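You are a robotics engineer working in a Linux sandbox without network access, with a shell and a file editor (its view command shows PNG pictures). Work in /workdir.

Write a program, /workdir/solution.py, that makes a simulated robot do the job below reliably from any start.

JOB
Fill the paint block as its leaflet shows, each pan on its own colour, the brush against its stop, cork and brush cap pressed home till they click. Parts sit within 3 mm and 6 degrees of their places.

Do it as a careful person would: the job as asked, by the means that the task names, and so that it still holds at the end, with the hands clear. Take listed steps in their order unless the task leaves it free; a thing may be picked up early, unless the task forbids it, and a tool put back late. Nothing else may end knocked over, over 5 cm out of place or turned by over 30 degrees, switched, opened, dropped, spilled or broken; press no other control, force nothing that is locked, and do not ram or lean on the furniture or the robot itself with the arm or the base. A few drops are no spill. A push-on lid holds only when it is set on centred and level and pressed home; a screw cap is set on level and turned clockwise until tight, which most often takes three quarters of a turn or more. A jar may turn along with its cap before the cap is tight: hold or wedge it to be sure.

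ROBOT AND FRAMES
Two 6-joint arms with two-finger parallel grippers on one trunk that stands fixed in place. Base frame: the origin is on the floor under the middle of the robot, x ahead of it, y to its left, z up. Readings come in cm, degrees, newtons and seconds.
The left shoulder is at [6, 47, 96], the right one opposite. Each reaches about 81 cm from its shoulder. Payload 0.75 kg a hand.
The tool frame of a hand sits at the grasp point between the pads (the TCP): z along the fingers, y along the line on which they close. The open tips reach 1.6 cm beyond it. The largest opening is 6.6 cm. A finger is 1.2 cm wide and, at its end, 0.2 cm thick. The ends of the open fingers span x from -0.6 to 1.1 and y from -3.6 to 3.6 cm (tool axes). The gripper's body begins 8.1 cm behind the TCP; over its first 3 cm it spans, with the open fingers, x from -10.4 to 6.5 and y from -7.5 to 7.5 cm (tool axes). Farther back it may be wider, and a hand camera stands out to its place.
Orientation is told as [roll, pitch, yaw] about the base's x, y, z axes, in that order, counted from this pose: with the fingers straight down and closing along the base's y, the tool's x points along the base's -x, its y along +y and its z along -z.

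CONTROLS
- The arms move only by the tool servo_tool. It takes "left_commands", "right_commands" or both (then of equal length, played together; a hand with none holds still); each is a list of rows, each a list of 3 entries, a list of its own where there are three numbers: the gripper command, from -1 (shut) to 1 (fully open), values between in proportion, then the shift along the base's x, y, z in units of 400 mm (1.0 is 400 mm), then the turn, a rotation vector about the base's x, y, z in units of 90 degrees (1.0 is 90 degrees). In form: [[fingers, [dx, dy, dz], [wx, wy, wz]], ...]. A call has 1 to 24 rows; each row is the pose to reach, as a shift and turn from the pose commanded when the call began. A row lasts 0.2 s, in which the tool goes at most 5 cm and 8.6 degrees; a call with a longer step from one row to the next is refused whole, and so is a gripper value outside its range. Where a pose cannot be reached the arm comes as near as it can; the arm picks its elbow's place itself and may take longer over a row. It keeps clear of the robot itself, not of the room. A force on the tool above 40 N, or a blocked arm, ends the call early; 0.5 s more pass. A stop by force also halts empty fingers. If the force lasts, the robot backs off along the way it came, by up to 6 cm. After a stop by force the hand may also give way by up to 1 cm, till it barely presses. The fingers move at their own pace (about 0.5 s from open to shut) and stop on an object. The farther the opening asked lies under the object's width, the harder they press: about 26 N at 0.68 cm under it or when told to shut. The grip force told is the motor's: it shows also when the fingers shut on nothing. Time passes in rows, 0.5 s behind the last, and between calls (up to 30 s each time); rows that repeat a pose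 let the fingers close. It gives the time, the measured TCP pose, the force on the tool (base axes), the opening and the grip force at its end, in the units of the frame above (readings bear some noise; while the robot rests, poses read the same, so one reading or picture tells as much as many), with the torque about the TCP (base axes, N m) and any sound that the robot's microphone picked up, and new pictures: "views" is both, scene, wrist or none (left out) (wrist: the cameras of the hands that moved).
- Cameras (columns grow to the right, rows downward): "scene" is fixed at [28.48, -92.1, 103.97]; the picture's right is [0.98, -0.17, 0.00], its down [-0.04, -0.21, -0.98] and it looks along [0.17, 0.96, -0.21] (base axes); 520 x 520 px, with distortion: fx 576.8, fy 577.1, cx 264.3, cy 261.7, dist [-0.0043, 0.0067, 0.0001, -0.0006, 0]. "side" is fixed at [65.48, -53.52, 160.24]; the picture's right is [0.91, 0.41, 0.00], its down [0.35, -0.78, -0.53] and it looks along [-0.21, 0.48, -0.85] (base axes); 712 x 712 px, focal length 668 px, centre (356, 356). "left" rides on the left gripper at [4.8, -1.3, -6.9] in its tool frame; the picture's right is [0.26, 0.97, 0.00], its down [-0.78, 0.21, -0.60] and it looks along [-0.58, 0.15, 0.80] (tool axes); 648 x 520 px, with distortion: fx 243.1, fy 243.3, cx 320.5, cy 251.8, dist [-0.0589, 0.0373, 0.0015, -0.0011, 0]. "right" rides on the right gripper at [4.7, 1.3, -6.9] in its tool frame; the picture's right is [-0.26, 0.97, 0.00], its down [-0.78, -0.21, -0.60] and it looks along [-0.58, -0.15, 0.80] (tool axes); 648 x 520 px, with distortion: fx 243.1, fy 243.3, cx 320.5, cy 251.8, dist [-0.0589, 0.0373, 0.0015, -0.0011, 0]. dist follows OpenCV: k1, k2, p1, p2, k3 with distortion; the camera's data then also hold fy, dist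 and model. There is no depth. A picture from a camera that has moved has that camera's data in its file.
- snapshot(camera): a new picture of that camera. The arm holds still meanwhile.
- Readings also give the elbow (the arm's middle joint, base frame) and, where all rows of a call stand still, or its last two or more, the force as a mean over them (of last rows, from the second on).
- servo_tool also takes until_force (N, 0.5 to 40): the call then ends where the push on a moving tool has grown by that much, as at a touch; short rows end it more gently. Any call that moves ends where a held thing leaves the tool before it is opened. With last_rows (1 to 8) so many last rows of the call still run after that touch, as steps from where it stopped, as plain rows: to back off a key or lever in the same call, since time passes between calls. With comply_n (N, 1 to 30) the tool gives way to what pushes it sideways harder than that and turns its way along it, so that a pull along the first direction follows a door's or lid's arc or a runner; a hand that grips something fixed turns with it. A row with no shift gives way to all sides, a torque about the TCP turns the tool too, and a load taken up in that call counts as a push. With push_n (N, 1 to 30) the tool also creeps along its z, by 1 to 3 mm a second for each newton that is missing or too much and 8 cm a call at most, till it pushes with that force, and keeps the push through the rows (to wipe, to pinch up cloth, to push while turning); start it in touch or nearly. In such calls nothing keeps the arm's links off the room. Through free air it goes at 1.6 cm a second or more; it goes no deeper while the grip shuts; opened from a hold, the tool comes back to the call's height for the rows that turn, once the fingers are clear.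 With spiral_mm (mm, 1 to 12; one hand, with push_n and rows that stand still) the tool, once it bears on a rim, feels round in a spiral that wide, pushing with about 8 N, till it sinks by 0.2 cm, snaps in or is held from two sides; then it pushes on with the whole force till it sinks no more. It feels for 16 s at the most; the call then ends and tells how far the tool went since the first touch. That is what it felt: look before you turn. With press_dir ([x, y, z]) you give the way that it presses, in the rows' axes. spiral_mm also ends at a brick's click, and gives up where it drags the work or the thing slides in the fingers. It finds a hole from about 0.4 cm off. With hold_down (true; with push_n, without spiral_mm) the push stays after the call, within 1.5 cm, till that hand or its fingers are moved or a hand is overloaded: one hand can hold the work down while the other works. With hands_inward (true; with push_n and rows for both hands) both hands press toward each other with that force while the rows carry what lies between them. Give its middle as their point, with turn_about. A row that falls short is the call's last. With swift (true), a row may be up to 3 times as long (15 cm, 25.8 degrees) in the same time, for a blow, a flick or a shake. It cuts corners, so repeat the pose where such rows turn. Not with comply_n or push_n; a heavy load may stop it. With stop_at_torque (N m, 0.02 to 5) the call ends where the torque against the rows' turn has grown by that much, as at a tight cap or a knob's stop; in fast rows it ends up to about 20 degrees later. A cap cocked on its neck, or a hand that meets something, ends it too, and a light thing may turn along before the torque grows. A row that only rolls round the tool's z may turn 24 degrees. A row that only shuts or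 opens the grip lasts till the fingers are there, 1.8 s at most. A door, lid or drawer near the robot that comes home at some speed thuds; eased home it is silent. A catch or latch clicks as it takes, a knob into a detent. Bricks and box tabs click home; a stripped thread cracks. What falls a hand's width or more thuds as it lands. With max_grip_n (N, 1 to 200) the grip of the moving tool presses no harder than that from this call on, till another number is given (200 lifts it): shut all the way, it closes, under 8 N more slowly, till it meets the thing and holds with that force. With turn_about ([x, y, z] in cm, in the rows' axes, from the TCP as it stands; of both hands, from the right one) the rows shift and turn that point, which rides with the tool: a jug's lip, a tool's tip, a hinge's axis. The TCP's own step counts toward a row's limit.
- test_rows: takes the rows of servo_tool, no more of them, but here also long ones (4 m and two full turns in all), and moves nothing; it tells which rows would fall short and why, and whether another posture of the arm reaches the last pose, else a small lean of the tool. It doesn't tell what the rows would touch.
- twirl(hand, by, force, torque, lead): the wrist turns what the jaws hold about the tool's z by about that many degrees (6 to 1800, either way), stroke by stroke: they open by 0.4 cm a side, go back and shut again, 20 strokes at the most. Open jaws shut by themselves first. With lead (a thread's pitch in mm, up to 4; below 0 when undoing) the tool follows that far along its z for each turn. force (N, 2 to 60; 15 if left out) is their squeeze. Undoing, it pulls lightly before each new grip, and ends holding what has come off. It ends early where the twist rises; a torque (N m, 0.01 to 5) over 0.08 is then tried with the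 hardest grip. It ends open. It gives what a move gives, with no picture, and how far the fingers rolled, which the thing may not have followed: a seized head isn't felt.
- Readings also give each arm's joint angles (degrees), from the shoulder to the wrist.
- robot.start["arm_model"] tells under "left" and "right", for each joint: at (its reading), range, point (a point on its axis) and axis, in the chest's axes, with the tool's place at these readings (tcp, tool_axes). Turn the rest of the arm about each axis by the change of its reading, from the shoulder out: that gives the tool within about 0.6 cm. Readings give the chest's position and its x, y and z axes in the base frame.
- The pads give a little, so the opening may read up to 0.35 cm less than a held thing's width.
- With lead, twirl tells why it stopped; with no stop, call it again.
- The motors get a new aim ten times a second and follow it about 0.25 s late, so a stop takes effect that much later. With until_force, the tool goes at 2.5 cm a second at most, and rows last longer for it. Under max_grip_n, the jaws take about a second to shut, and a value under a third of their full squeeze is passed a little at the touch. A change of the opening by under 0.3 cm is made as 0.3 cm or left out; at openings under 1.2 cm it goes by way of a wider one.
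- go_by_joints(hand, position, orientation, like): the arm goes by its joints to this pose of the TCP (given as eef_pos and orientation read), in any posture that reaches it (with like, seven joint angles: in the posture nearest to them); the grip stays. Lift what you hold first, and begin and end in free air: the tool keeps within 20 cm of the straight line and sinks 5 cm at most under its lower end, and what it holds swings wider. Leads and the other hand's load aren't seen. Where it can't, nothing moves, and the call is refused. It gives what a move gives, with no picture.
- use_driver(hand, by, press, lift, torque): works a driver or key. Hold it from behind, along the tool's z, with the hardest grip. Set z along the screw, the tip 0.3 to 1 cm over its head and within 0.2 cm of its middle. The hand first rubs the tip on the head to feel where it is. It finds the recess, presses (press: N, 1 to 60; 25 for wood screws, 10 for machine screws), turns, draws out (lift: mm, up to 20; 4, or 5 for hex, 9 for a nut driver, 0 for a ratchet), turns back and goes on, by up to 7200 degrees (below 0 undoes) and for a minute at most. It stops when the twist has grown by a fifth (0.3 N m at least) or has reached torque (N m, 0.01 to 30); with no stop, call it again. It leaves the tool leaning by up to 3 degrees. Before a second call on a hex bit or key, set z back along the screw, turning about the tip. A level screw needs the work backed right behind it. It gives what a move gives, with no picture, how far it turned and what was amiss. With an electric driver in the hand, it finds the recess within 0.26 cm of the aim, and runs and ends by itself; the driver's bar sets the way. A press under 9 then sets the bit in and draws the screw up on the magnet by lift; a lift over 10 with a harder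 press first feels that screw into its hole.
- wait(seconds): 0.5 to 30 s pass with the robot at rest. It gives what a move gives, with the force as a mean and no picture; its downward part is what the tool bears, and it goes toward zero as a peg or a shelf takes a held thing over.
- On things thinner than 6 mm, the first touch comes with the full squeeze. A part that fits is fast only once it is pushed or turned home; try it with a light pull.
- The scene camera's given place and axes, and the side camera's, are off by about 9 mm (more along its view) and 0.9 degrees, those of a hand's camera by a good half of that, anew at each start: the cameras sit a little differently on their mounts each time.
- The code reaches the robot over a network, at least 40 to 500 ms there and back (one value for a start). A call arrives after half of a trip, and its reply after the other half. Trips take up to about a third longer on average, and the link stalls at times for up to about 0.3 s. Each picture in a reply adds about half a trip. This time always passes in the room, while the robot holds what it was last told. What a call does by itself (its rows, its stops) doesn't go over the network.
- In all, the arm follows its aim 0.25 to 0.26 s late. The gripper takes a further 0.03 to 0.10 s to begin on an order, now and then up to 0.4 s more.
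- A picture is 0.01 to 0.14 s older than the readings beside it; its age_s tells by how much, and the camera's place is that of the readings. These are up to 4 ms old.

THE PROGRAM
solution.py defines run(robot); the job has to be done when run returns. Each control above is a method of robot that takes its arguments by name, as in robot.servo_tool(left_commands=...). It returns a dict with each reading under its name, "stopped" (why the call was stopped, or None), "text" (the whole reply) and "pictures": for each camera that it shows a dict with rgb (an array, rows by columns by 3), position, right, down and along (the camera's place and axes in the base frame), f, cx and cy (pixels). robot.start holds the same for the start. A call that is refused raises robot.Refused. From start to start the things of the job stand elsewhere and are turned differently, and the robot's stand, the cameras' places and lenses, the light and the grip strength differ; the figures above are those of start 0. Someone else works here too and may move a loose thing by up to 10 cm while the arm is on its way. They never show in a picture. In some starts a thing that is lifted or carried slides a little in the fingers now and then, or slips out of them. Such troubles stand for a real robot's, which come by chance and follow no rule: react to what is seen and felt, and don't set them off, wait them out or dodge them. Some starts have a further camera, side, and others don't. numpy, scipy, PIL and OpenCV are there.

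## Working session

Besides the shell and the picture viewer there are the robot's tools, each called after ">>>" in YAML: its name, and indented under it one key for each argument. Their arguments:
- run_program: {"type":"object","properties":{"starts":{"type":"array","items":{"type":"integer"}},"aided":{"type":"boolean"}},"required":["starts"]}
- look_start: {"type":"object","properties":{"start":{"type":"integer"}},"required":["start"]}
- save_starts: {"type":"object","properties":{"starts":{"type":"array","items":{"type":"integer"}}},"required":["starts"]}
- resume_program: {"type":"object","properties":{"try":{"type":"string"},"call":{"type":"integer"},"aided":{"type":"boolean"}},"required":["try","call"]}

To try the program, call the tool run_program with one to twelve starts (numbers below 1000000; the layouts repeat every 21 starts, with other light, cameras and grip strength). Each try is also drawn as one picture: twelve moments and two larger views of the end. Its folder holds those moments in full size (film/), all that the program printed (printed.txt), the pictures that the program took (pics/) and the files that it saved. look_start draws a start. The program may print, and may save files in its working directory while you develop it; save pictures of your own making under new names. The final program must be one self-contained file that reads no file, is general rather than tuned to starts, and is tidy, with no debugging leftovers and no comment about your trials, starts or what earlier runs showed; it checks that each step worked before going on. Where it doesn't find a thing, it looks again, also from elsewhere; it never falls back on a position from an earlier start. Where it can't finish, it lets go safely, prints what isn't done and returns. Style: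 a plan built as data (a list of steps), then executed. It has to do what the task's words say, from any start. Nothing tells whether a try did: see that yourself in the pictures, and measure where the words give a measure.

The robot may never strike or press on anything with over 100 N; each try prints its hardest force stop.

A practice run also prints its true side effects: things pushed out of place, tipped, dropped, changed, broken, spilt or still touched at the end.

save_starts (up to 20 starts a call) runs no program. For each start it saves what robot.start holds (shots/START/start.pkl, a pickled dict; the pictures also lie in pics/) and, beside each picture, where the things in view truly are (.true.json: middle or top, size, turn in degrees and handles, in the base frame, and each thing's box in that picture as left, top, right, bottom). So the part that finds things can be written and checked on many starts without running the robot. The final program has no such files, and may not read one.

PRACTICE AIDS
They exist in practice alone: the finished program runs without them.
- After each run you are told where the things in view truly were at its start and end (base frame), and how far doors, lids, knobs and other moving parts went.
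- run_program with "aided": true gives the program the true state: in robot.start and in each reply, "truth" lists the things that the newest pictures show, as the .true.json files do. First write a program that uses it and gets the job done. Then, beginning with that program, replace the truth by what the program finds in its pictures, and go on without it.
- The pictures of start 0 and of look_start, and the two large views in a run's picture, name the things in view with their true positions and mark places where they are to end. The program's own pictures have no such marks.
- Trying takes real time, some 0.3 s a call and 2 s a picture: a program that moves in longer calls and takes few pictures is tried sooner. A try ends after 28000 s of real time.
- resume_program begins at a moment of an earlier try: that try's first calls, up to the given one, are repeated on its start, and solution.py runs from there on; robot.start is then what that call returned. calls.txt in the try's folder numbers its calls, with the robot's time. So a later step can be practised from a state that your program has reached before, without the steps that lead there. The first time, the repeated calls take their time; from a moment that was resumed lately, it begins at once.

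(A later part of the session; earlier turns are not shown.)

View /workdir/my/side0.png

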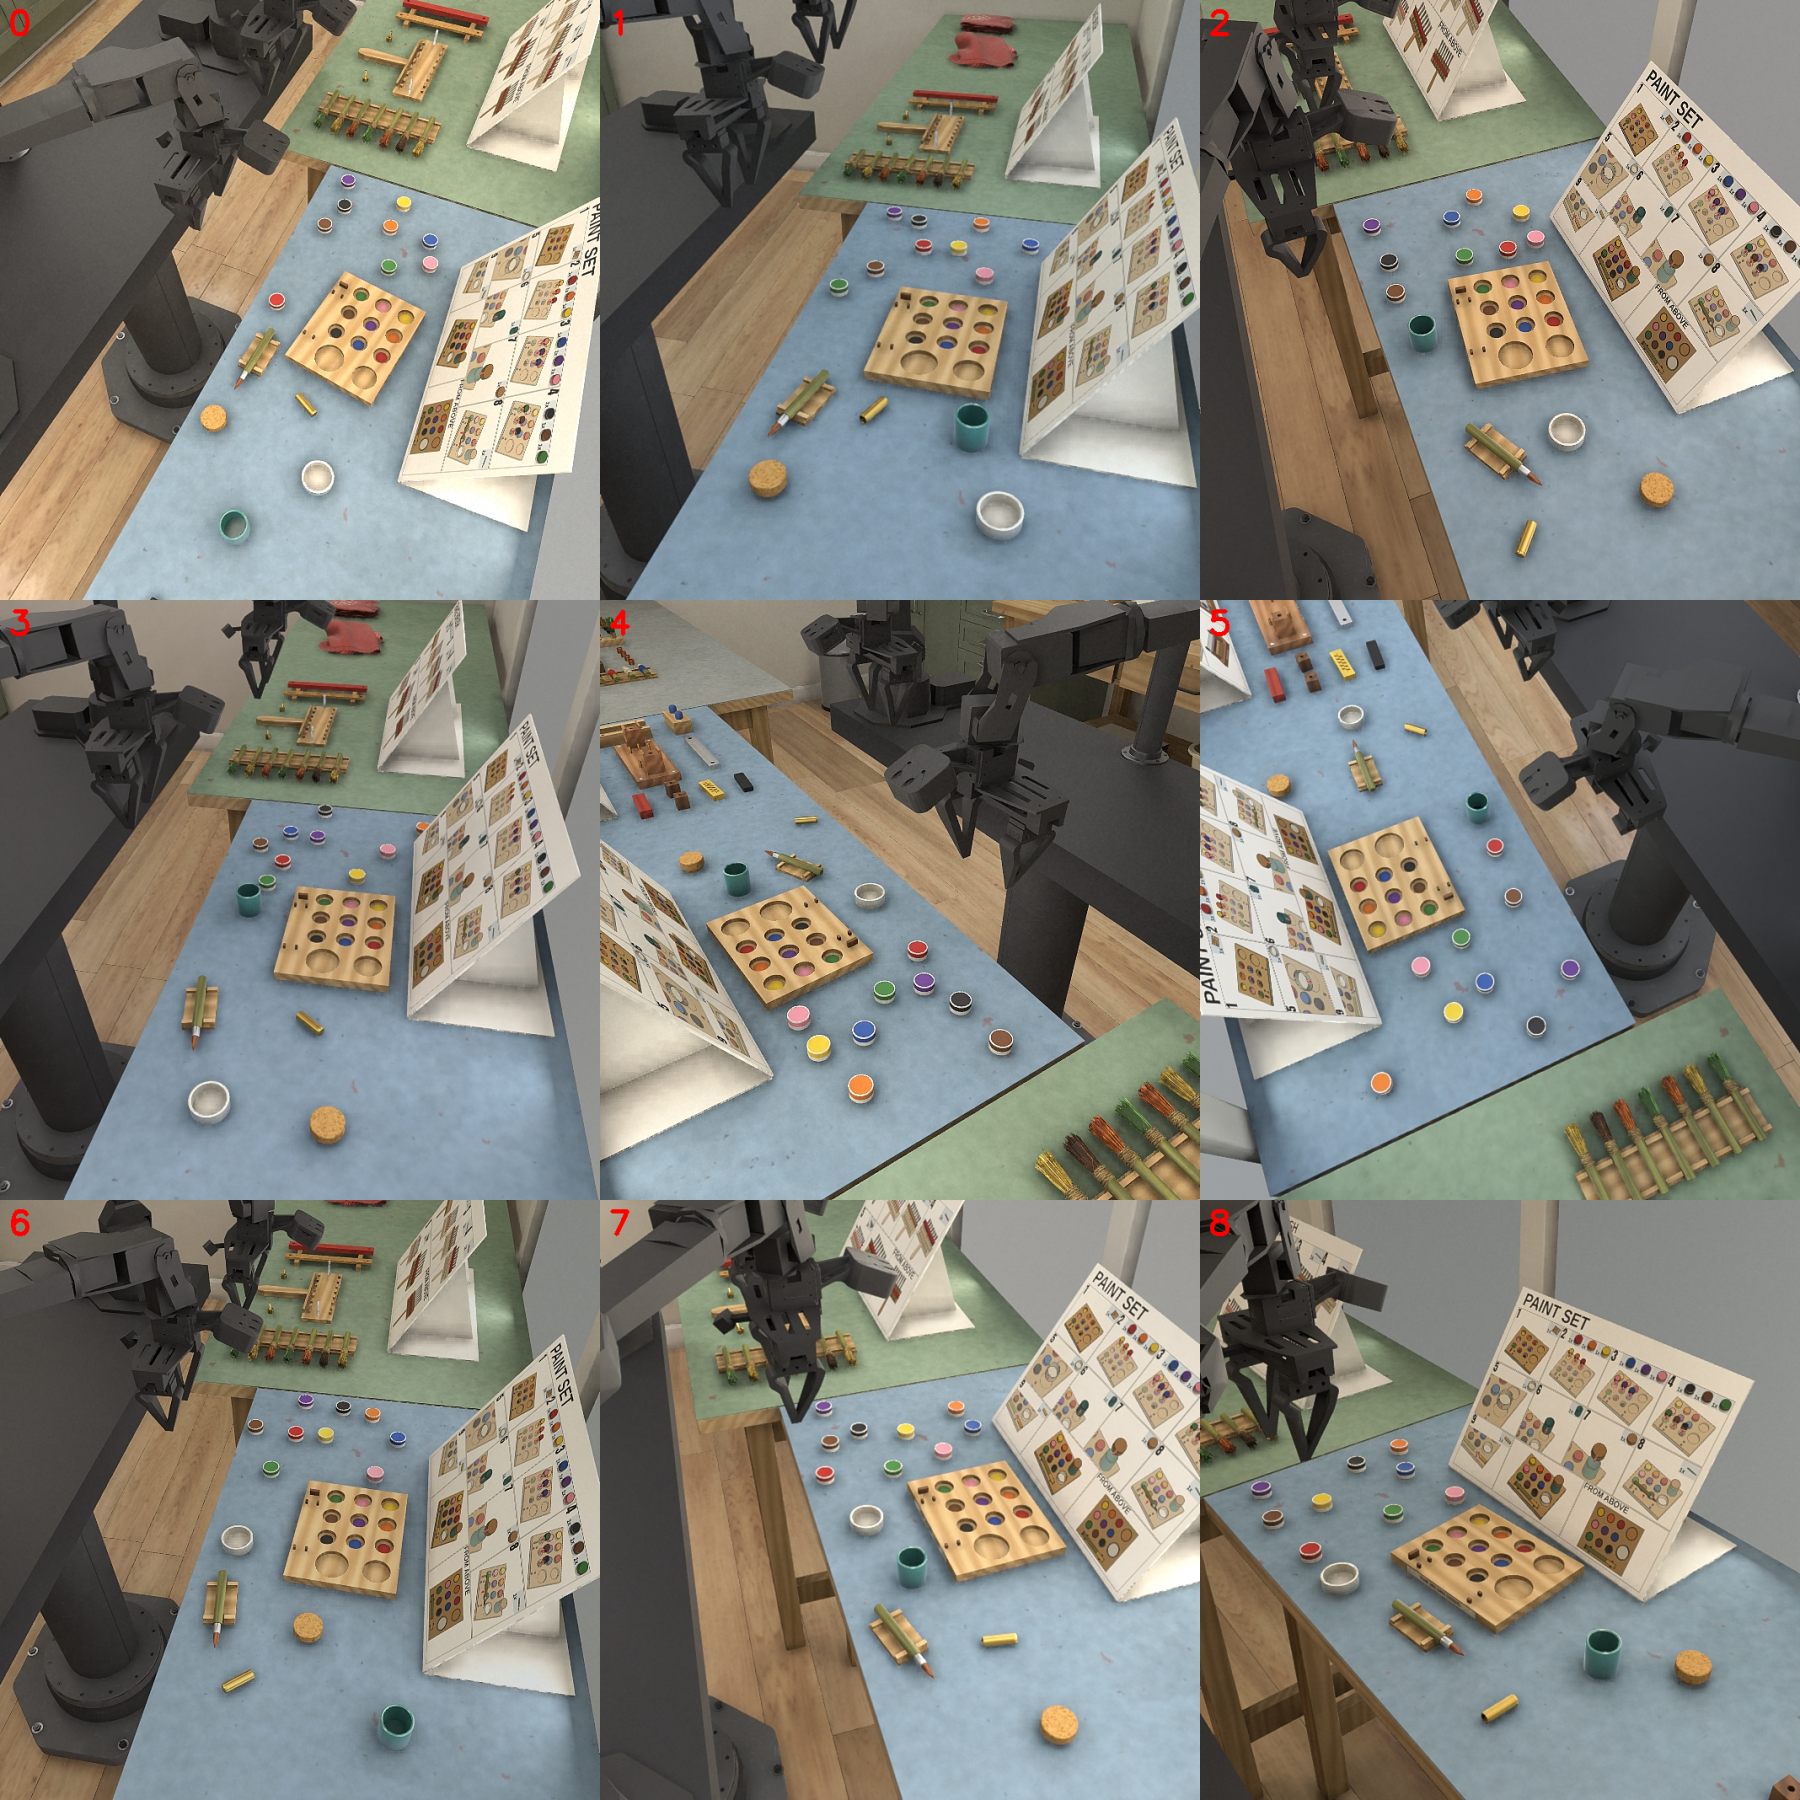

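View /workdir/my/side1.png

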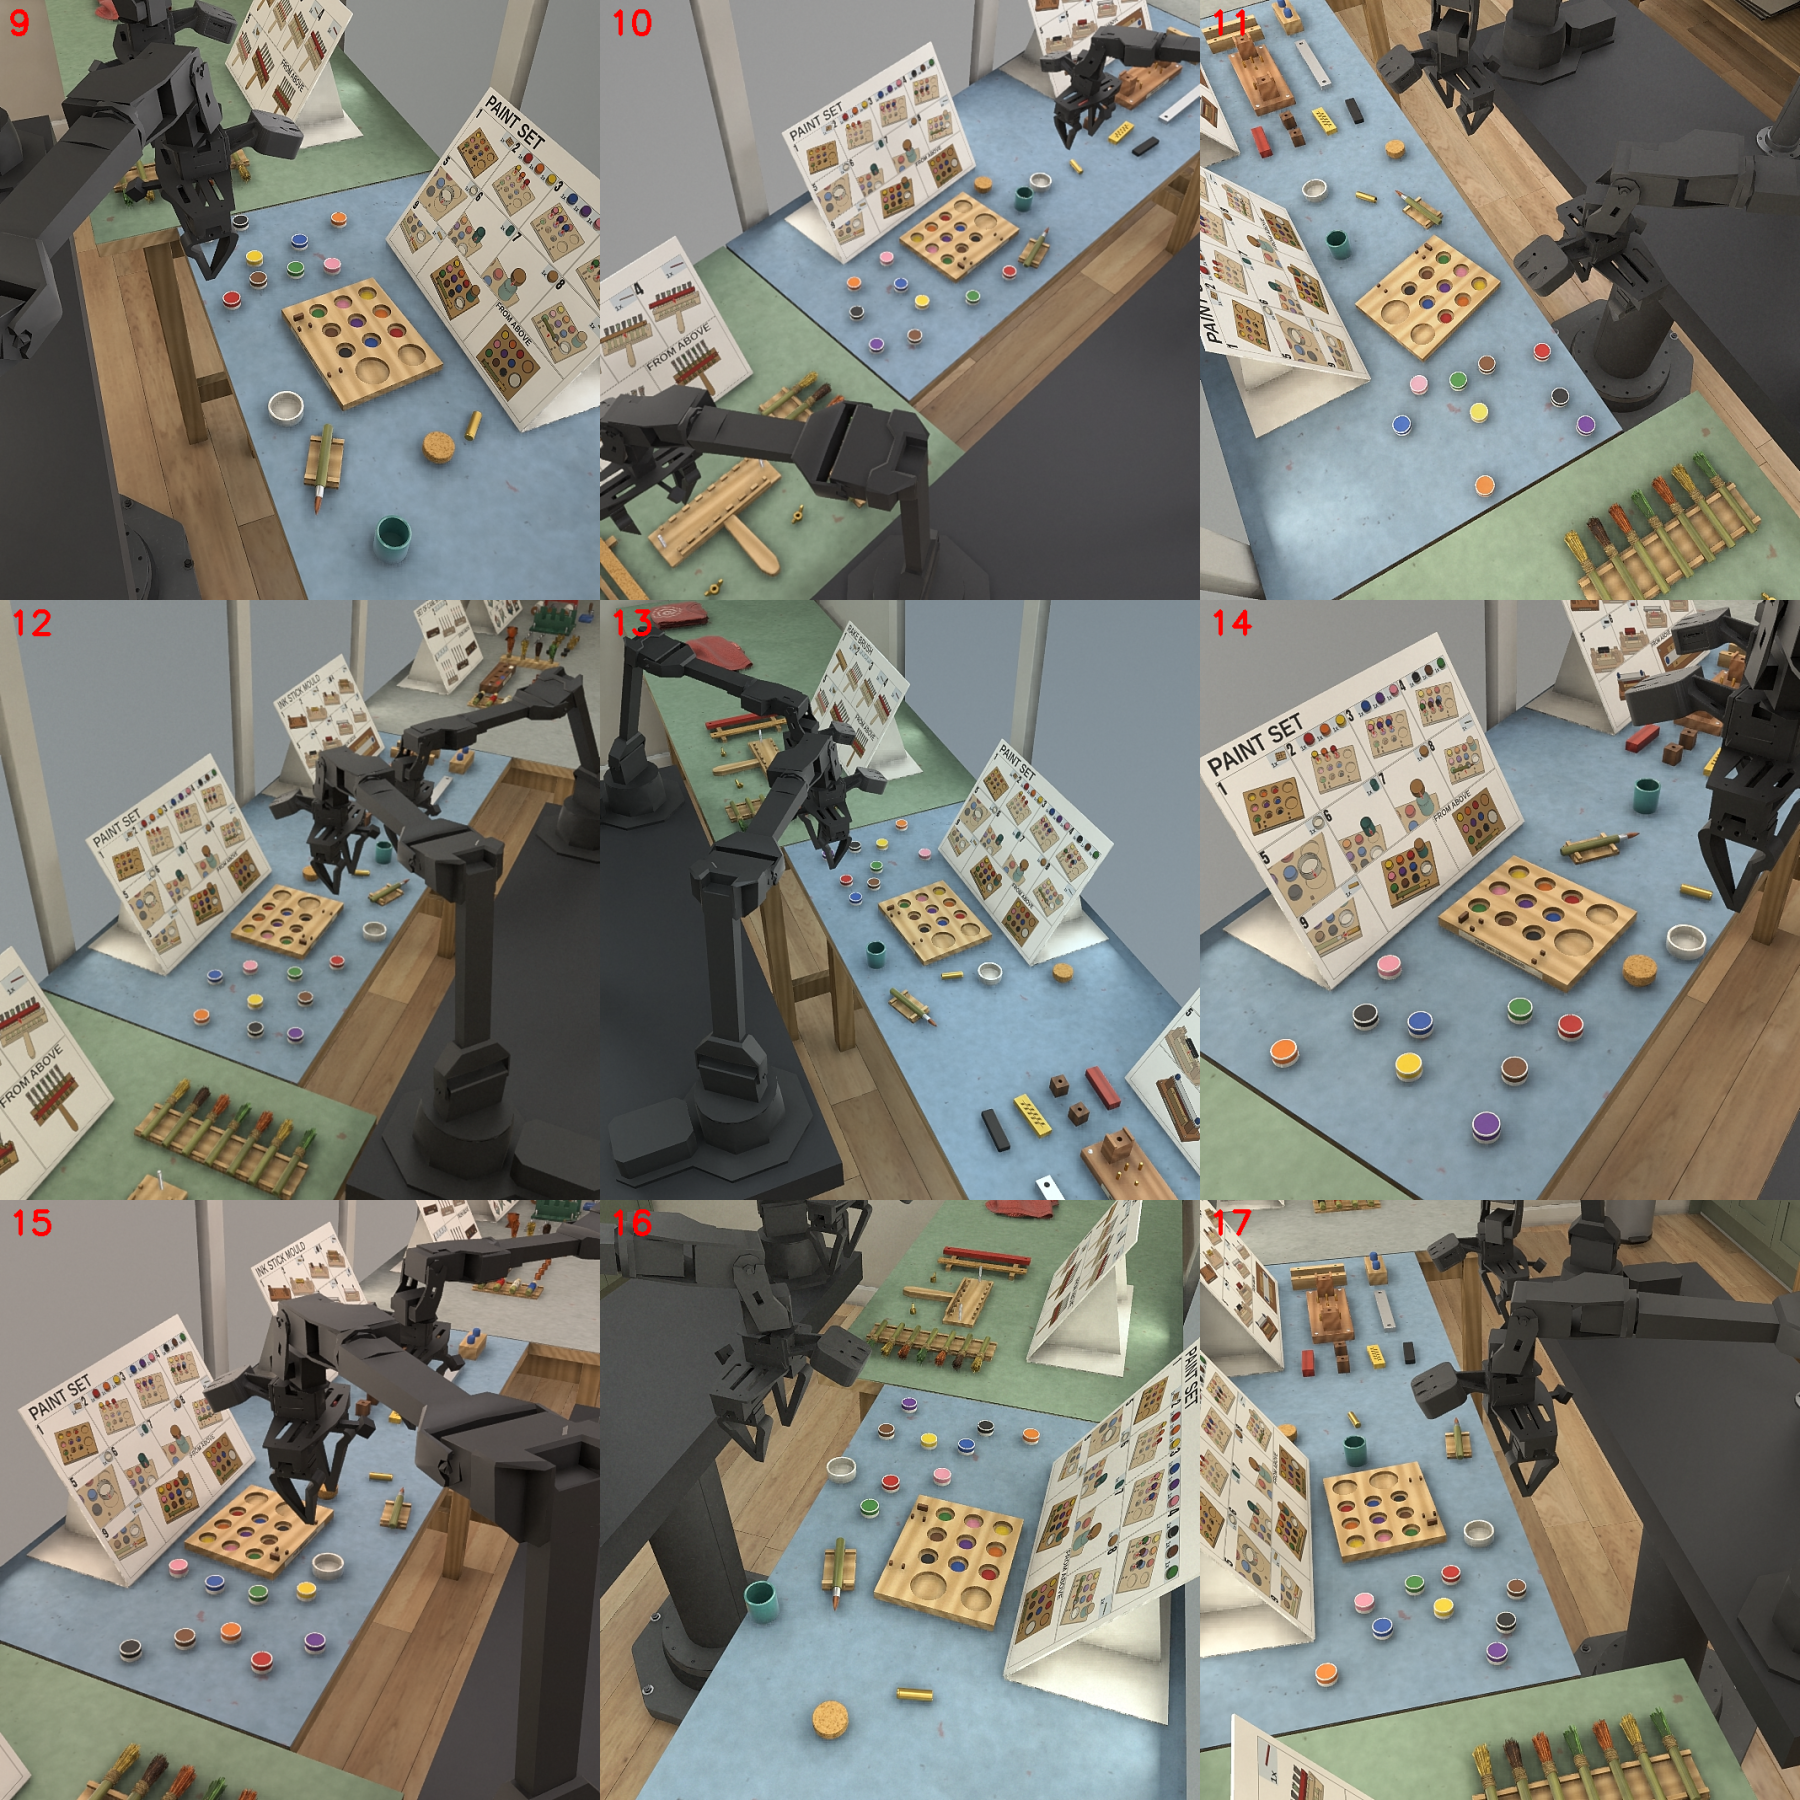

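```bash
cd /workdir; cat > solution.py <<'EOF'
import numpy as np, pickle
from scipy.spatial.transform import Rotation as Rot
R0=np.diag([-1.,1,-1])
def rot_of(o): return Rot.from_euler('xyz',o,degrees=True).as_matrix()@R0
class Arm:
    def __init__(s,robot,side):
        s.r=robot;s.side=side;s.last=robot.start;s.g=1.0
        s.p=np.array(s.last[side+'_eef_pos']);s.R=rot_of(s.last[side+'_orientation'])
    def go(s,p,R,g=None,**kw):
        if g is not None:s.g=g
        d=np.array(p)-s.p;w=Rot.from_matrix(R@s.R.T).as_rotvec(degrees=True)
        n=int(max(1,np.ceil(np.linalg.norm(d)/3),np.ceil(np.linalg.norm(w)/8)))
        rows=[[s.g,list(d*k/n/40),list(w*k/n/90)] for k in range(1,n+1)]
        rows+=[rows[-1]]*min(2,24-n)
        s.last=s.r.servo_tool(**{s.side+'_commands':rows},**kw)
        s.p=np.array(p,float);s.R=R
        print(np.round(p,2),s.last[s.side+'_eef_pos'],s.last[s.side+'_orientation'],s.last[s.side+'_contact_force'],s.last[s.side+'_grip_width'],s.last['stopped'])
        return s.last
def run(robot):
    T={t['name']:t for t in robot.start['truth']}
    log=[]
    A=Arm(robot,'right')
    def shot(p,o,g=None):
        r=A.go(p,rot_of(o),g,views='wrist');log.append(r);return r
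    b=np.array(T['paint block']['centre'])
    r=shot([b[0]-4,b[1],95],[0,0,0]);print(r['text'])
    shot([b[0]-4,b[1],88],[0,0,0])
    shot([b[0]-4,b[1],88],[0,0,0],-1)
    shot([b[0]-4,b[1],88],[0,0,0],0)
    shot([b[0]-4,b[1],82],[0,0,0],1)
    shot([b[0]-8,b[1]+5,82],[0,0,0],1)
    shot([b[0]-8,b[1]-5,82],[0,0,0],1)
    shot([b[0]-6,b[1],88],[0,15,0],1)
    shot([b[0]-6,b[1],88],[0,0,45],1)
    shot([b[0]-6,b[1],88],[0,0,-45],1)
    for n in ['red paint pan','pocket brush','brass brush cap','cork stopper','white mixing dish','teal water pot']:
        c=T[n]['centre']
        shot([c[0]-1,c[1],86],[0,0,0],1)
        shot([c[0]-1,c[1],T[n]['foot_top_z'][1]+4],[0,0,0],1)
        if 'cap' in n:
            for y in (-27+0,-27+90):
                shot([c[0],c[1],T[n]['foot_top_z'][1]+4],[0,0,y],1)
        A.go([c[0]-1,c[1],86],rot_of([0,0,0]))
    pickle.dump((robot.start,log),open('log.pkl','wb'))
EOF
```

```text
(no output)
```

>>> run_program:
  starts: [0]
  aided: true

```text
start 0: the program ran to its end; ended at 68 s after 30 calls; force stops 0; side effects: none; picture: runs/003_start0/film.png
truly, at the start (base frame, cm): paint block middle [55.0, -7.1, 75.3], turned -98.0 degrees; yellow paint pan middle [53.0, 24.3, 74.8], turned 145.0 degrees; orange paint pan middle [52.5, 17.6, 74.8], turned -84.0 degrees; red paint pan middle [39.5, -6.5, 74.8], turned 55.0 degrees; pink paint pan middle [62.1, 12.1, 74.8], turned -113.0 degrees; purple paint pan middle [40.6, 25.5, 74.8], turned -78.0 degrees; blue paint pan middle [60.5, 17.3, 74.8], turned 82.0 degrees; green paint pan middle [55.3, 8.4, 74.8], turned -90.0 degrees; brown paint pan middle [40.7, 12.9, 74.8], turned -21.0 degrees; black paint pan middle [42.4, 19.0, 74.8], turned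 -140.0 degrees; teal water pot middle [50.3, -43.4, 76.1], turned 66.0 degrees; white mixing dish middle [58.3, -32.1, 74.9], turned 167.0 degrees; pocket brush middle [40.9, -18.4, 75.2], turned -4.0 degrees; cork stopper middle [39.7, -30.3, 75.1], turned -80.0 degrees; brass brush cap middle [52.0, -22.1, 74.6], turned -27.0 degrees; brush rest middle [41.1, -16.9, 74.6], turned -94.0 degrees
truly, at the end (base frame, cm): paint block middle [55.0, -7.1, 75.3], turned -98.0 degrees; yellow paint pan middle [53.0, 24.3, 74.8], turned 145.0 degrees; orange paint pan middle [52.5, 17.6, 74.8], turned -84.0 degrees; red paint pan middle [39.5, -6.5, 74.8], turned 55.0 degrees; pink paint pan middle [62.1, 12.1, 74.8], turned -113.0 degrees; purple paint pan middle [40.6, 25.5, 74.8], turned -78.0 degrees; blue paint pan middle [60.5, 17.3, 74.8], turned 82.0 degrees; green paint pan middle [55.3, 8.4, 74.8], turned -90.0 degrees; brown paint pan middle [40.7, 12.9, 74.8], turned -21.0 degrees; black paint pan middle [42.4, 19.0, 74.8], turned -140.0 degrees; teal water pot middle [50.3, -43.4, 76.1], turned 66.0 degrees; white mixing dish middle [58.3, -32.1, 74.9], turned 167.0 degrees; pocket brush middle [40.9, -18.4, 75.2], turned -4.0 degrees; cork stopper middle [39.7, -30.3, 75.1], turned -80.0 degrees; brass brush cap middle [52.0, -22.1, 74.6], turned -27.0 degrees; raw ink stick middle [44.7, -59.5, 74.6], turned -95.0 degrees
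 0.0, 1.0]]
[51.  -7.1 88. ] [47.59, -8.18, 87.94] [-1.1, 1.3, -0.1] [6.7, 7.6, -0.8] 6.61 None
[51.  -7.1 88. ] [47.58, -8.2, 87.95] [-1.1, 1.3, -0.1] [7.0, 5.4, -0.8] 0.0 None
[51.  -7.1 88. ] [47.57, -8.23, 87.97] [-1.0, 1.2, -0.1] [2.7, 2.2, -1.5] 3.29 None
[51.  -7.1 82. ] [47.82, -8.01, 83.68] [0.2, 0.0, -0.1] [-0.6, -0.2, 1.4] 6.61 None
[47.  -2.1 82. ] [43.65, -3.27, 83.41] [0.0, 0.1, 0.2] [-5.8, -5.5, 0.2] 6.61 None
[ 47.  -12.1  82. ] [43.41, -13.35, 82.42] [-1.0, 1.2, -0.2] [3.8, 4.4, -1.6] 6.61 None
[49.  -7.1 88. ] [45.47, -8.16, 89.26] [-0.1, 15.0, 0.2] [-3.4, -2.3, 0.2] 6.61 None
[49.  -7.1 88. ] [45.48, -8.46, 87.96] [0.9, 2.0, 44.6] [6.6, 6.0, 0.1] 6.61 None
[49.  -7.1 88. ] [45.52, -8.48, 88.26] [-1.3, -0.6, -44.7] [6.0, 6.2, 0.0] 6.61 None
[38.5 -6.5 86. ] [35.02, -7.74, 86.56] [-1.2, 0.5, -0.4] [3.2, 4.9, -0.9] 6.61 None
[38.5 -6.5 79.6] [35.01, -7.65, 81.38] [0.3, -0.4, 0.1] [0.2, 1.0, 1.1] 6.61 None
[38.5 -6.5 86. ] [34.8, -7.97, 86.15] [-1.3, 0.7, 0.1] [0.4, 0.2, -2.5] 6.61 None
[ 39.9 -18.4  86. ] [36.22, -19.65, 87.11] [-0.6, 0.7, 0.2] [3.4, 3.7, -0.7] 6.61 None
[ 39.9 -18.4  80. ] [36.35, -19.48, 82.19] [0.4, -0.4, 0.3] [0.4, 0.7, 2.3] 6.61 None
[ 39.9 -18.4  86. ] [35.96, -19.87, 86.73] [-0.8, 0.9, 0.3] [0.3, 0.6, -1.6] 6.61 None
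[ 51.  -22.1  86. ] [47.42, -23.35, 87.55] [0.3, 0.0, 0.1] [-3.4, -1.8, -0.7] 6.61 None
[ 51.  -22.1  79.3] [47.54, -23.23, 81.27] [0.4, -0.2, 0.1] [1.2, 1.2, 2.5] 6.61 None
[ 52.  -22.1  79.3] [48.3, -23.24, 80.88] [0.2, -0.1, -26.6] [-3.9, -1.1, 0.8] 6.61 None
[ 52.  -22.1  79.3] [48.32, -23.33, 80.91] [1.4, 0.1, 63.3] [-4.4, -1.7, 0.4] 6.61 None
[ 51.  -22.1  86. ] [47.22, -23.58, 86.26] [-0.5, 1.4, -0.1] [1.1, 1.0, -2.6] 6.61 None
[ 38.7 -30.3  86. ] [35.19, -31.26, 87.36] [-0.1, 0.7, 0.0] [3.1, 2.2, -0.7] 6.61 None
[ 38.7 -30.3  80.2] [35.41, -31.28, 82.38] [0.5, -0.4, 0.1] [-1.2, 0.3, 1.0] 6.61 None
[ 38.7 -30.3  86. ] [35.01, -31.64, 87.07] [-0.2, 0.9, 0.1] [-0.5, 0.7, -2.1] 6.61 None
[ 57.3 -32.1  86. ] [53.64, -33.29, 87.46] [0.4, 0.1, -0.1] [-4.7, -0.3, 0.4] 6.61 None
[ 57.3 -32.1  79.8] [53.85, -33.22, 81.78] [0.5, -0.3, 0.0] [-0.1, 0.8, 1.4] 6.61 None
[ 57.3 -32.1  86. ] [53.41, -33.36, 86.12] [-0.1, 1.7, 0.0] [0.2, 0.1, -2.2] 6.61 None
[ 49.3 -43.4  86. ] [45.61, -44.35, 86.9] [0.5, 1.2, -0.1] [4.4, -0.1, -0.7] 6.61 None
[ 49.3 -43.4  82.2] [45.72, -44.42, 84.26] [0.6, -0.3, 0.1] [-0.1, 0.3, 0.8] 6.61 None
[ 49.3 -43.4  86. ] [45.25, -44.46, 86.98] [0.6, 1.3, 0.1] [1.0, 0.7, -2.8] 6.61 None
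```

```bash
cd /workdir; ls runs/003_start0 runs/003_start0/pics | head -50; head -30 runs/003_start0/printed.txt; head -5 runs/003_start0/calls.txt
```

```text
runs/003_start0:
calls.txt
film
film.png
log.pkl
pics
printed.txt
solution.py

runs/003_start0/pics:
000_left.json
000_left.png
000_right.json
000_right.png
000_scene.json
000_scene.png
000_side.json
000_side.png
001_right.json
001_right.png
002_right.json
002_right.png
003_right.json
003_right.png
005_right.json
005_right.png
006_right.json
006_right.png
007_right.json
007_right.png
009_right.json
009_right.png
010_right.json
010_right.png
011_right.json
011_right.png
013_right.json
013_right.png
014_right.json
014_right.png
016_right.json
016_right.png
018_right.json
018_right.png
020_right.json
020_right.png
022_right.json
022_right.png
024_right.json
024_right.png
[51.  -7.1 95. ] [47.52, -8.18, 95.94] [-0.6, 0.8, -0.3] [-3.1, -2.2, -0.6] 6.61 None
t: 2.1
left_eef_pos: [32.06, 14.99, 105.21]
left_orientation: [0.8, 0.4, -0.1]
left_contact_force: [-0.4, 1.3, 0.5]
left_torque: [-0.02, -0.01, 0.02]
left_grip_width: 6.61
left_finger_force: 0.0
left_joint angles: [50.9, 11.0, 0.0, 77.3, -0.2, 92.5, 50.8]
left_elbow: [13.28, 38.0, 124.3]
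right_eef_pos: [47.52, -8.18, 95.94]
right_orientation: [-0.6, 0.8, -0.3]
right_contact_force: [-3.1, -2.2, -0.6]
right_torque: [0.02, -0.14, -0.02]
right_grip_width: 6.61
right_finger_force: 0.0
right_joint angles: [43.1, 57.5, 0.0, 15.3, 0.1, 108.1, 43.3]
right_elbow: [26.79, -27.5, 107.12]
right hand out of reach, approached as far as the arm can: row 6 (row 6: the arm is stretched; short by 0.7 cm and 0.0 degrees)
right joints allow a turn about the tool's z of: [130.0, -210.0]
chest position: [0.0, 0.01, 96.01]
chest axes: [[1.0, 0.0, 0.0], [0.0, 1.0, 0.0], [0.0, 0.0, 1.0]]
[51.  -7.1 88. ] [47.59, -8.18, 87.94] [-1.1, 1.3, -0.1] [6.7, 7.6, -0.8] 6.61 None
[51.  -7.1 88. ] [47.58, -8.2, 87.95] [-1.1, 1.3, -0.1] [7.0, 5.4, -0.8] 0.0 None
[51.  -7.1 88. ] [47.57, -8.23, 87.97] [-1.0, 1.2, -0.1] [2.7, 2.2, -1.5] 3.29 None
[51.  -7.1 82. ] [47.82, -8.01, 83.68] [0.2, 0.0, -0.1] [-0.6, -0.2, 1.4] 6.61 None
[47.  -2.1 82. ] [43.65, -3.27, 83.41] [0.0, 0.1, 0.2] [-5.8, -5.5, 0.2] 6.61 None
[ 47.  -12.1  82. ] [43.41, -13.35, 82.42] [-1.0, 1.2, -0.2] [3.8, 4.4, -1.6] 6.61 None
[49.  -7.1 88. ] [45.47, -8.16, 89.26] [-0.1, 15.0, 0.2] [-3.4, -2.3, 0.2] 6.61 None
[49.  -7.1 88. ] [45.48, -8.46, 87.96] [0.9, 2.0, 44.6] [6.6, 6.0, 0.1] 6.61 None
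1 2.1 s servo_tool
2 4.2 s servo_tool
3 6.2 s servo_tool
4 8.1 s servo_tool
5 10.0 s servo_tool
```

```bash
cd /workdir; cat > mont.py <<'EOF'
import sys,cv2,numpy as np
def mont(ims,cols,out,scale=1):
    ims=[cv2.resize(i,None,fx=scale,fy=scale,interpolation=cv2.INTER_CUBIC if scale>1 else cv2.INTER_AREA) if scale!=1 else i for i in ims]
    h=max(i.shape[0] for i in ims);w=max(i.shape[1] for i in ims)
    ims=[cv2.copyMakeBorder(i,0,h-i.shape[0],0,w-i.shape[1],cv2.BORDER_CONSTANT) for i in ims]
    while len(ims)%cols: ims.append(np.zeros_like(ims[0]))
    cv2.imwrite(out,np.vstack([np.hstack(ims[j:j+cols]) for j in range(0,len(ims),cols)]))
if __name__=='__main__':
    out=sys.argv[1];cols=int(sys.argv[2]);sc=float(sys.argv[3])
    ims=[]
    for f in sys.argv[4:]:
        im=cv2.imread(f);cv2.putText(im,f.split('/')[-1][:-4],(5,20),0,.6,(0,0,255),2);ims.append(im)
    mont(ims,cols,out,sc)
EOF
ls runs/003_start0/pics | tr '\n' ' '; python3 -c "
import pickle,cv2
from mont import mont
st,log=pickle.load(open('runs/003_start0/log.pkl','rb'))
ims=[r['pictures']['right']['rgb'][:,:,::-1].copy() for r in log]
print(len(ims))
mont([ims[i] for i in (1,2,3,4,5,7)],3,'my/a.png')
mont([ims[i] for i in (11,13,15,16,17,19,21,23)],3,'my/b.png')
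"
```

```text
000_left.json 000_left.png 000_right.json 000_right.png 000_scene.json 000_scene.png 000_side.json 000_side.png 001_right.json 001_right.png 002_right.json 002_right.png 003_right.json 003_right.png 005_right.json 005_right.png 006_right.json 006_right.png 007_right.json 007_right.png 009_right.json 009_right.png 010_right.json 010_right.png 011_right.json 011_right.png 013_right.json 013_right.png 014_right.json 014_right.png 016_right.json 016_right.png 018_right.json 018_right.png 020_right.json 020_right.png 022_right.json 022_right.png 024_right.json 024_right.png 025_right.json 025_right.png 026_right.json 026_right.png 029_right.json 029_right.png 031_right.json 031_right.png 033_right.json 033_right.png 035_right.json 035_right.png 037_right.json 037_right.png 039_right.json 039_right.png 24
```

View /workdir/my/a.png

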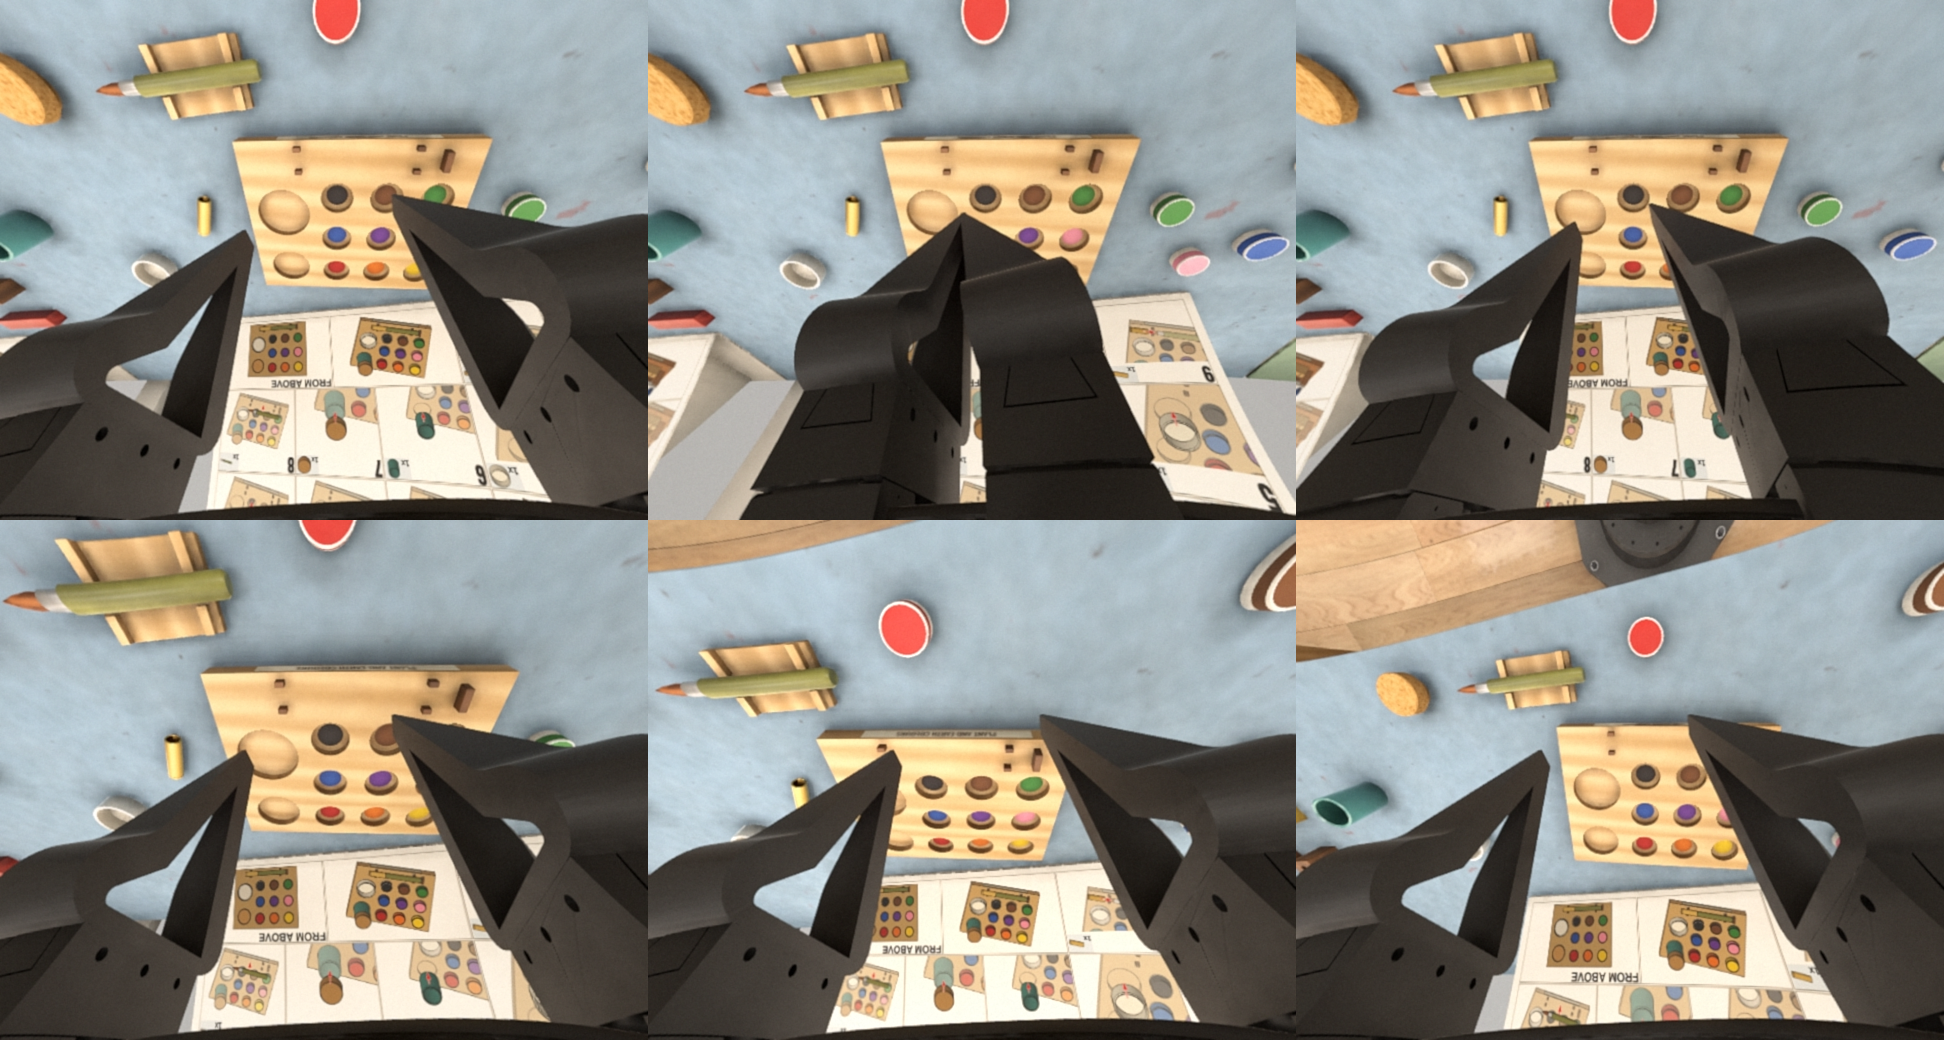

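View /workdir/my/b.png

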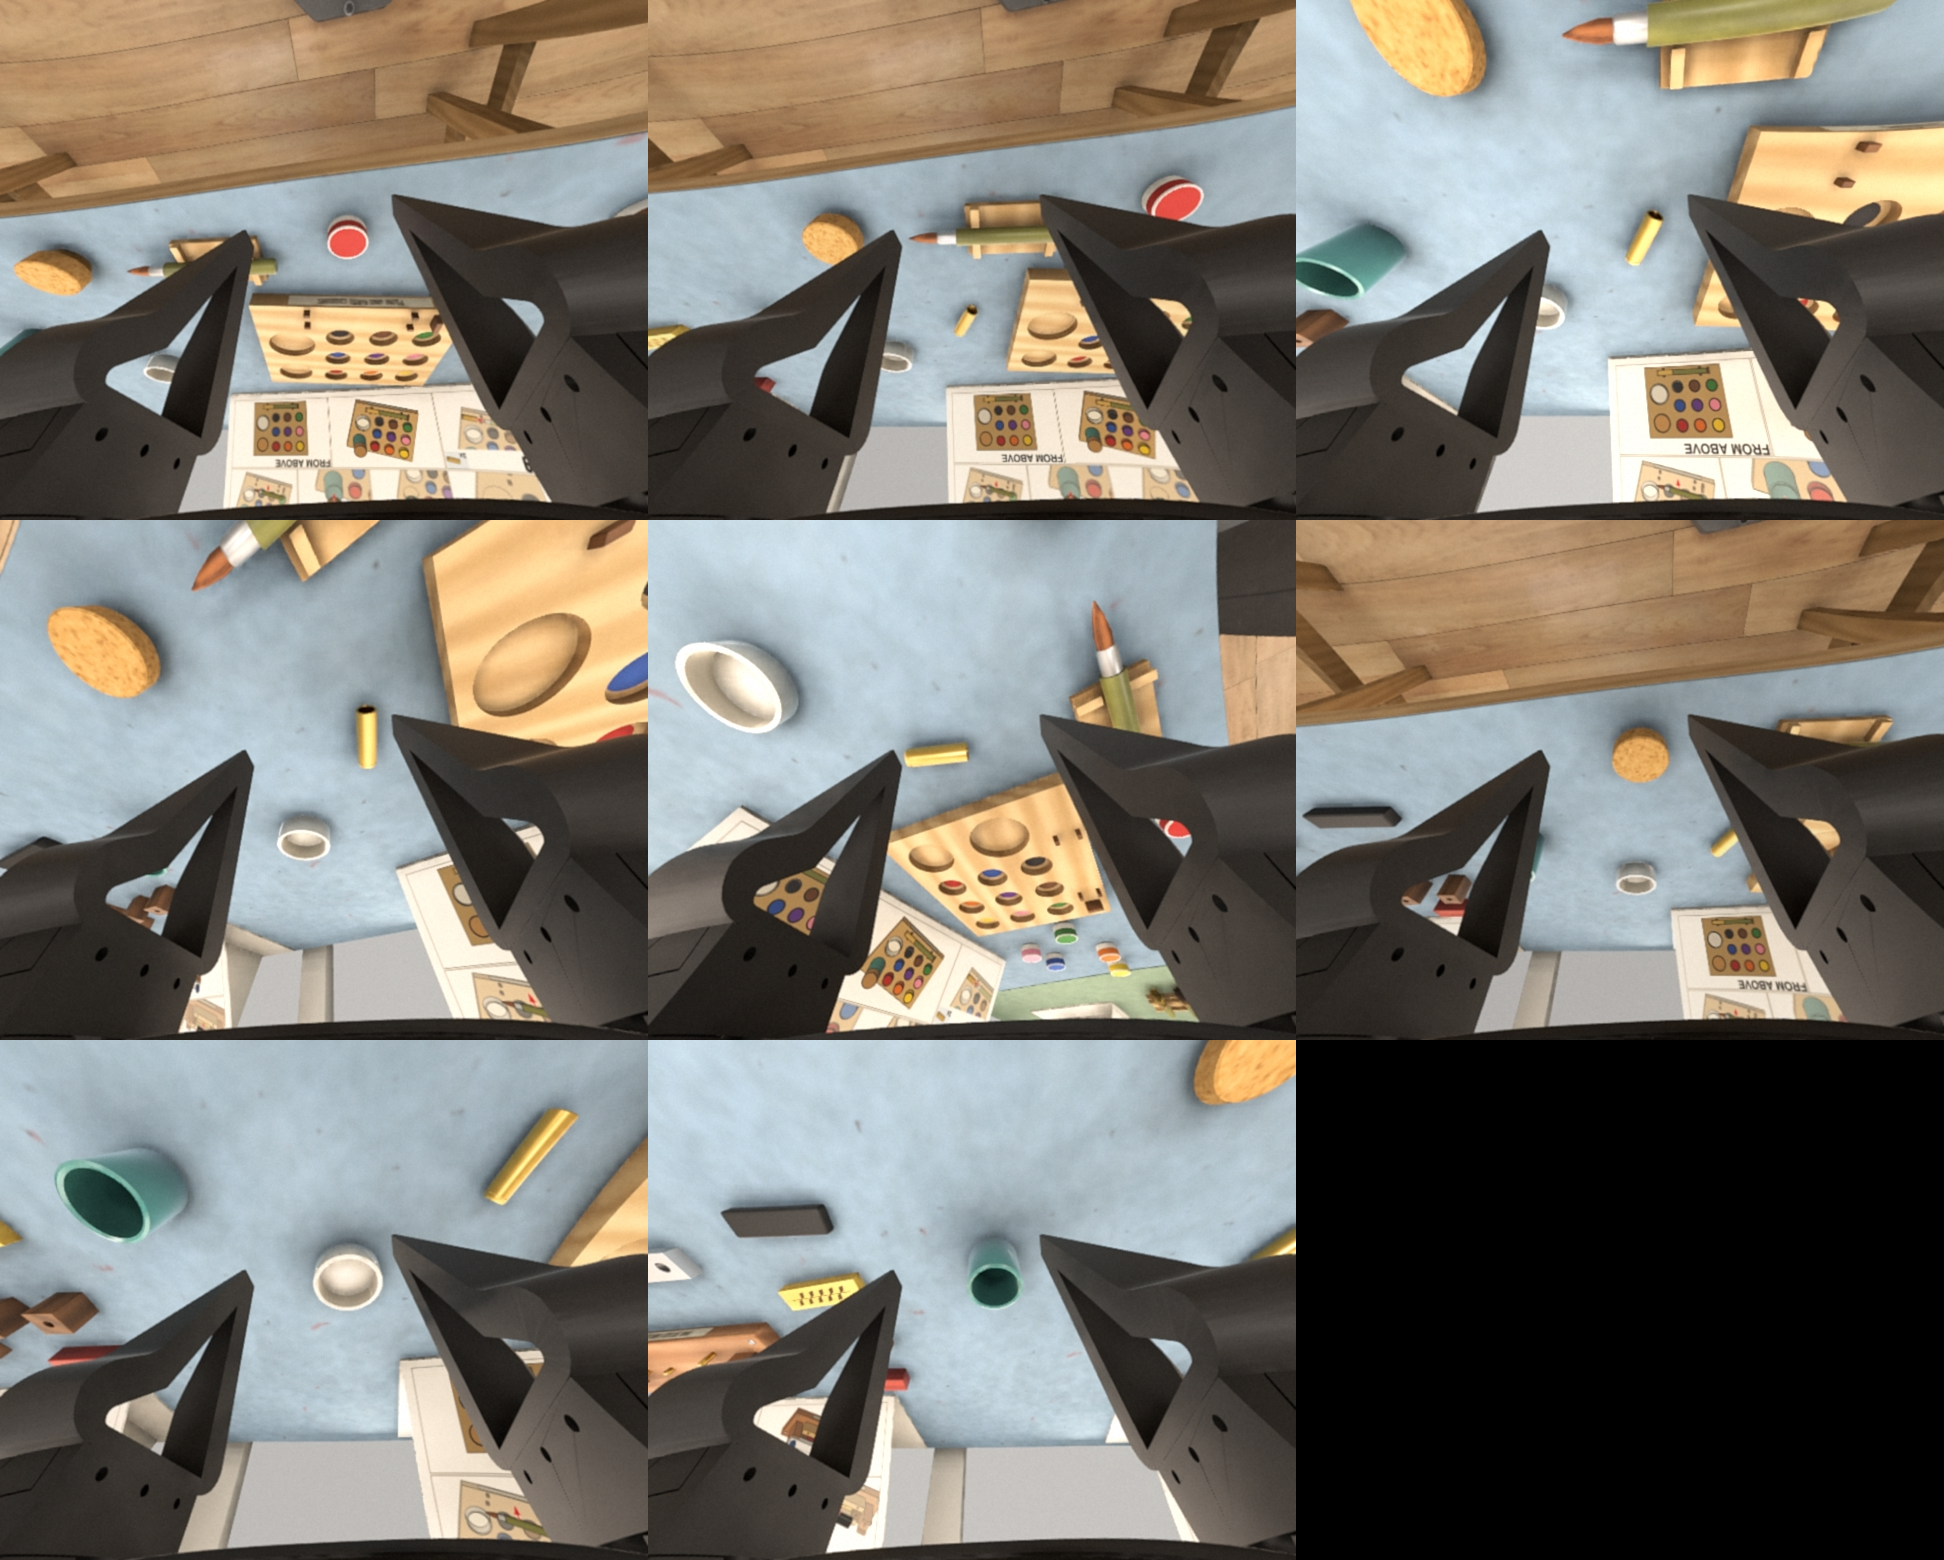

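```bash
cd /workdir; python3 -c "
import pickle,cv2
from mont import mont
st,log=pickle.load(open('runs/003_start0/log.pkl','rb'))
ims=[r['pictures']['right']['rgb'][:,:,::-1].copy() for r in log]
a=ims[4][310:500,200:500][::-1,::-1]
b=ims[2][285:400,430:600][::-1,::-1]
c=ims[15][345:470,310:500][::-1,::-1]
d=ims[4][135:325,190:530]
r=lambda i:cv2.resize(i,None,fx=900/i.shape[1],fy=900/i.shape[1],interpolation=cv2.INTER_CUBIC)
mont([r(a),r(b),r(c),r(d)],2,'my/a.png')
"; ls runs/003_start0/film; python3 -c "
import cv2;print(cv2.imread('/workdir/runs/003_start0/film.png').shape)"
```

```text
00_0s.png
01_6s.png
02_12s.png
03_19s.png
04_26s.png
05_32s.png
06_38s.png
07_46s.png
08_51s.png
09_58s.png
10_64s.png
11_68s.png
(1000, 1280, 3)
```

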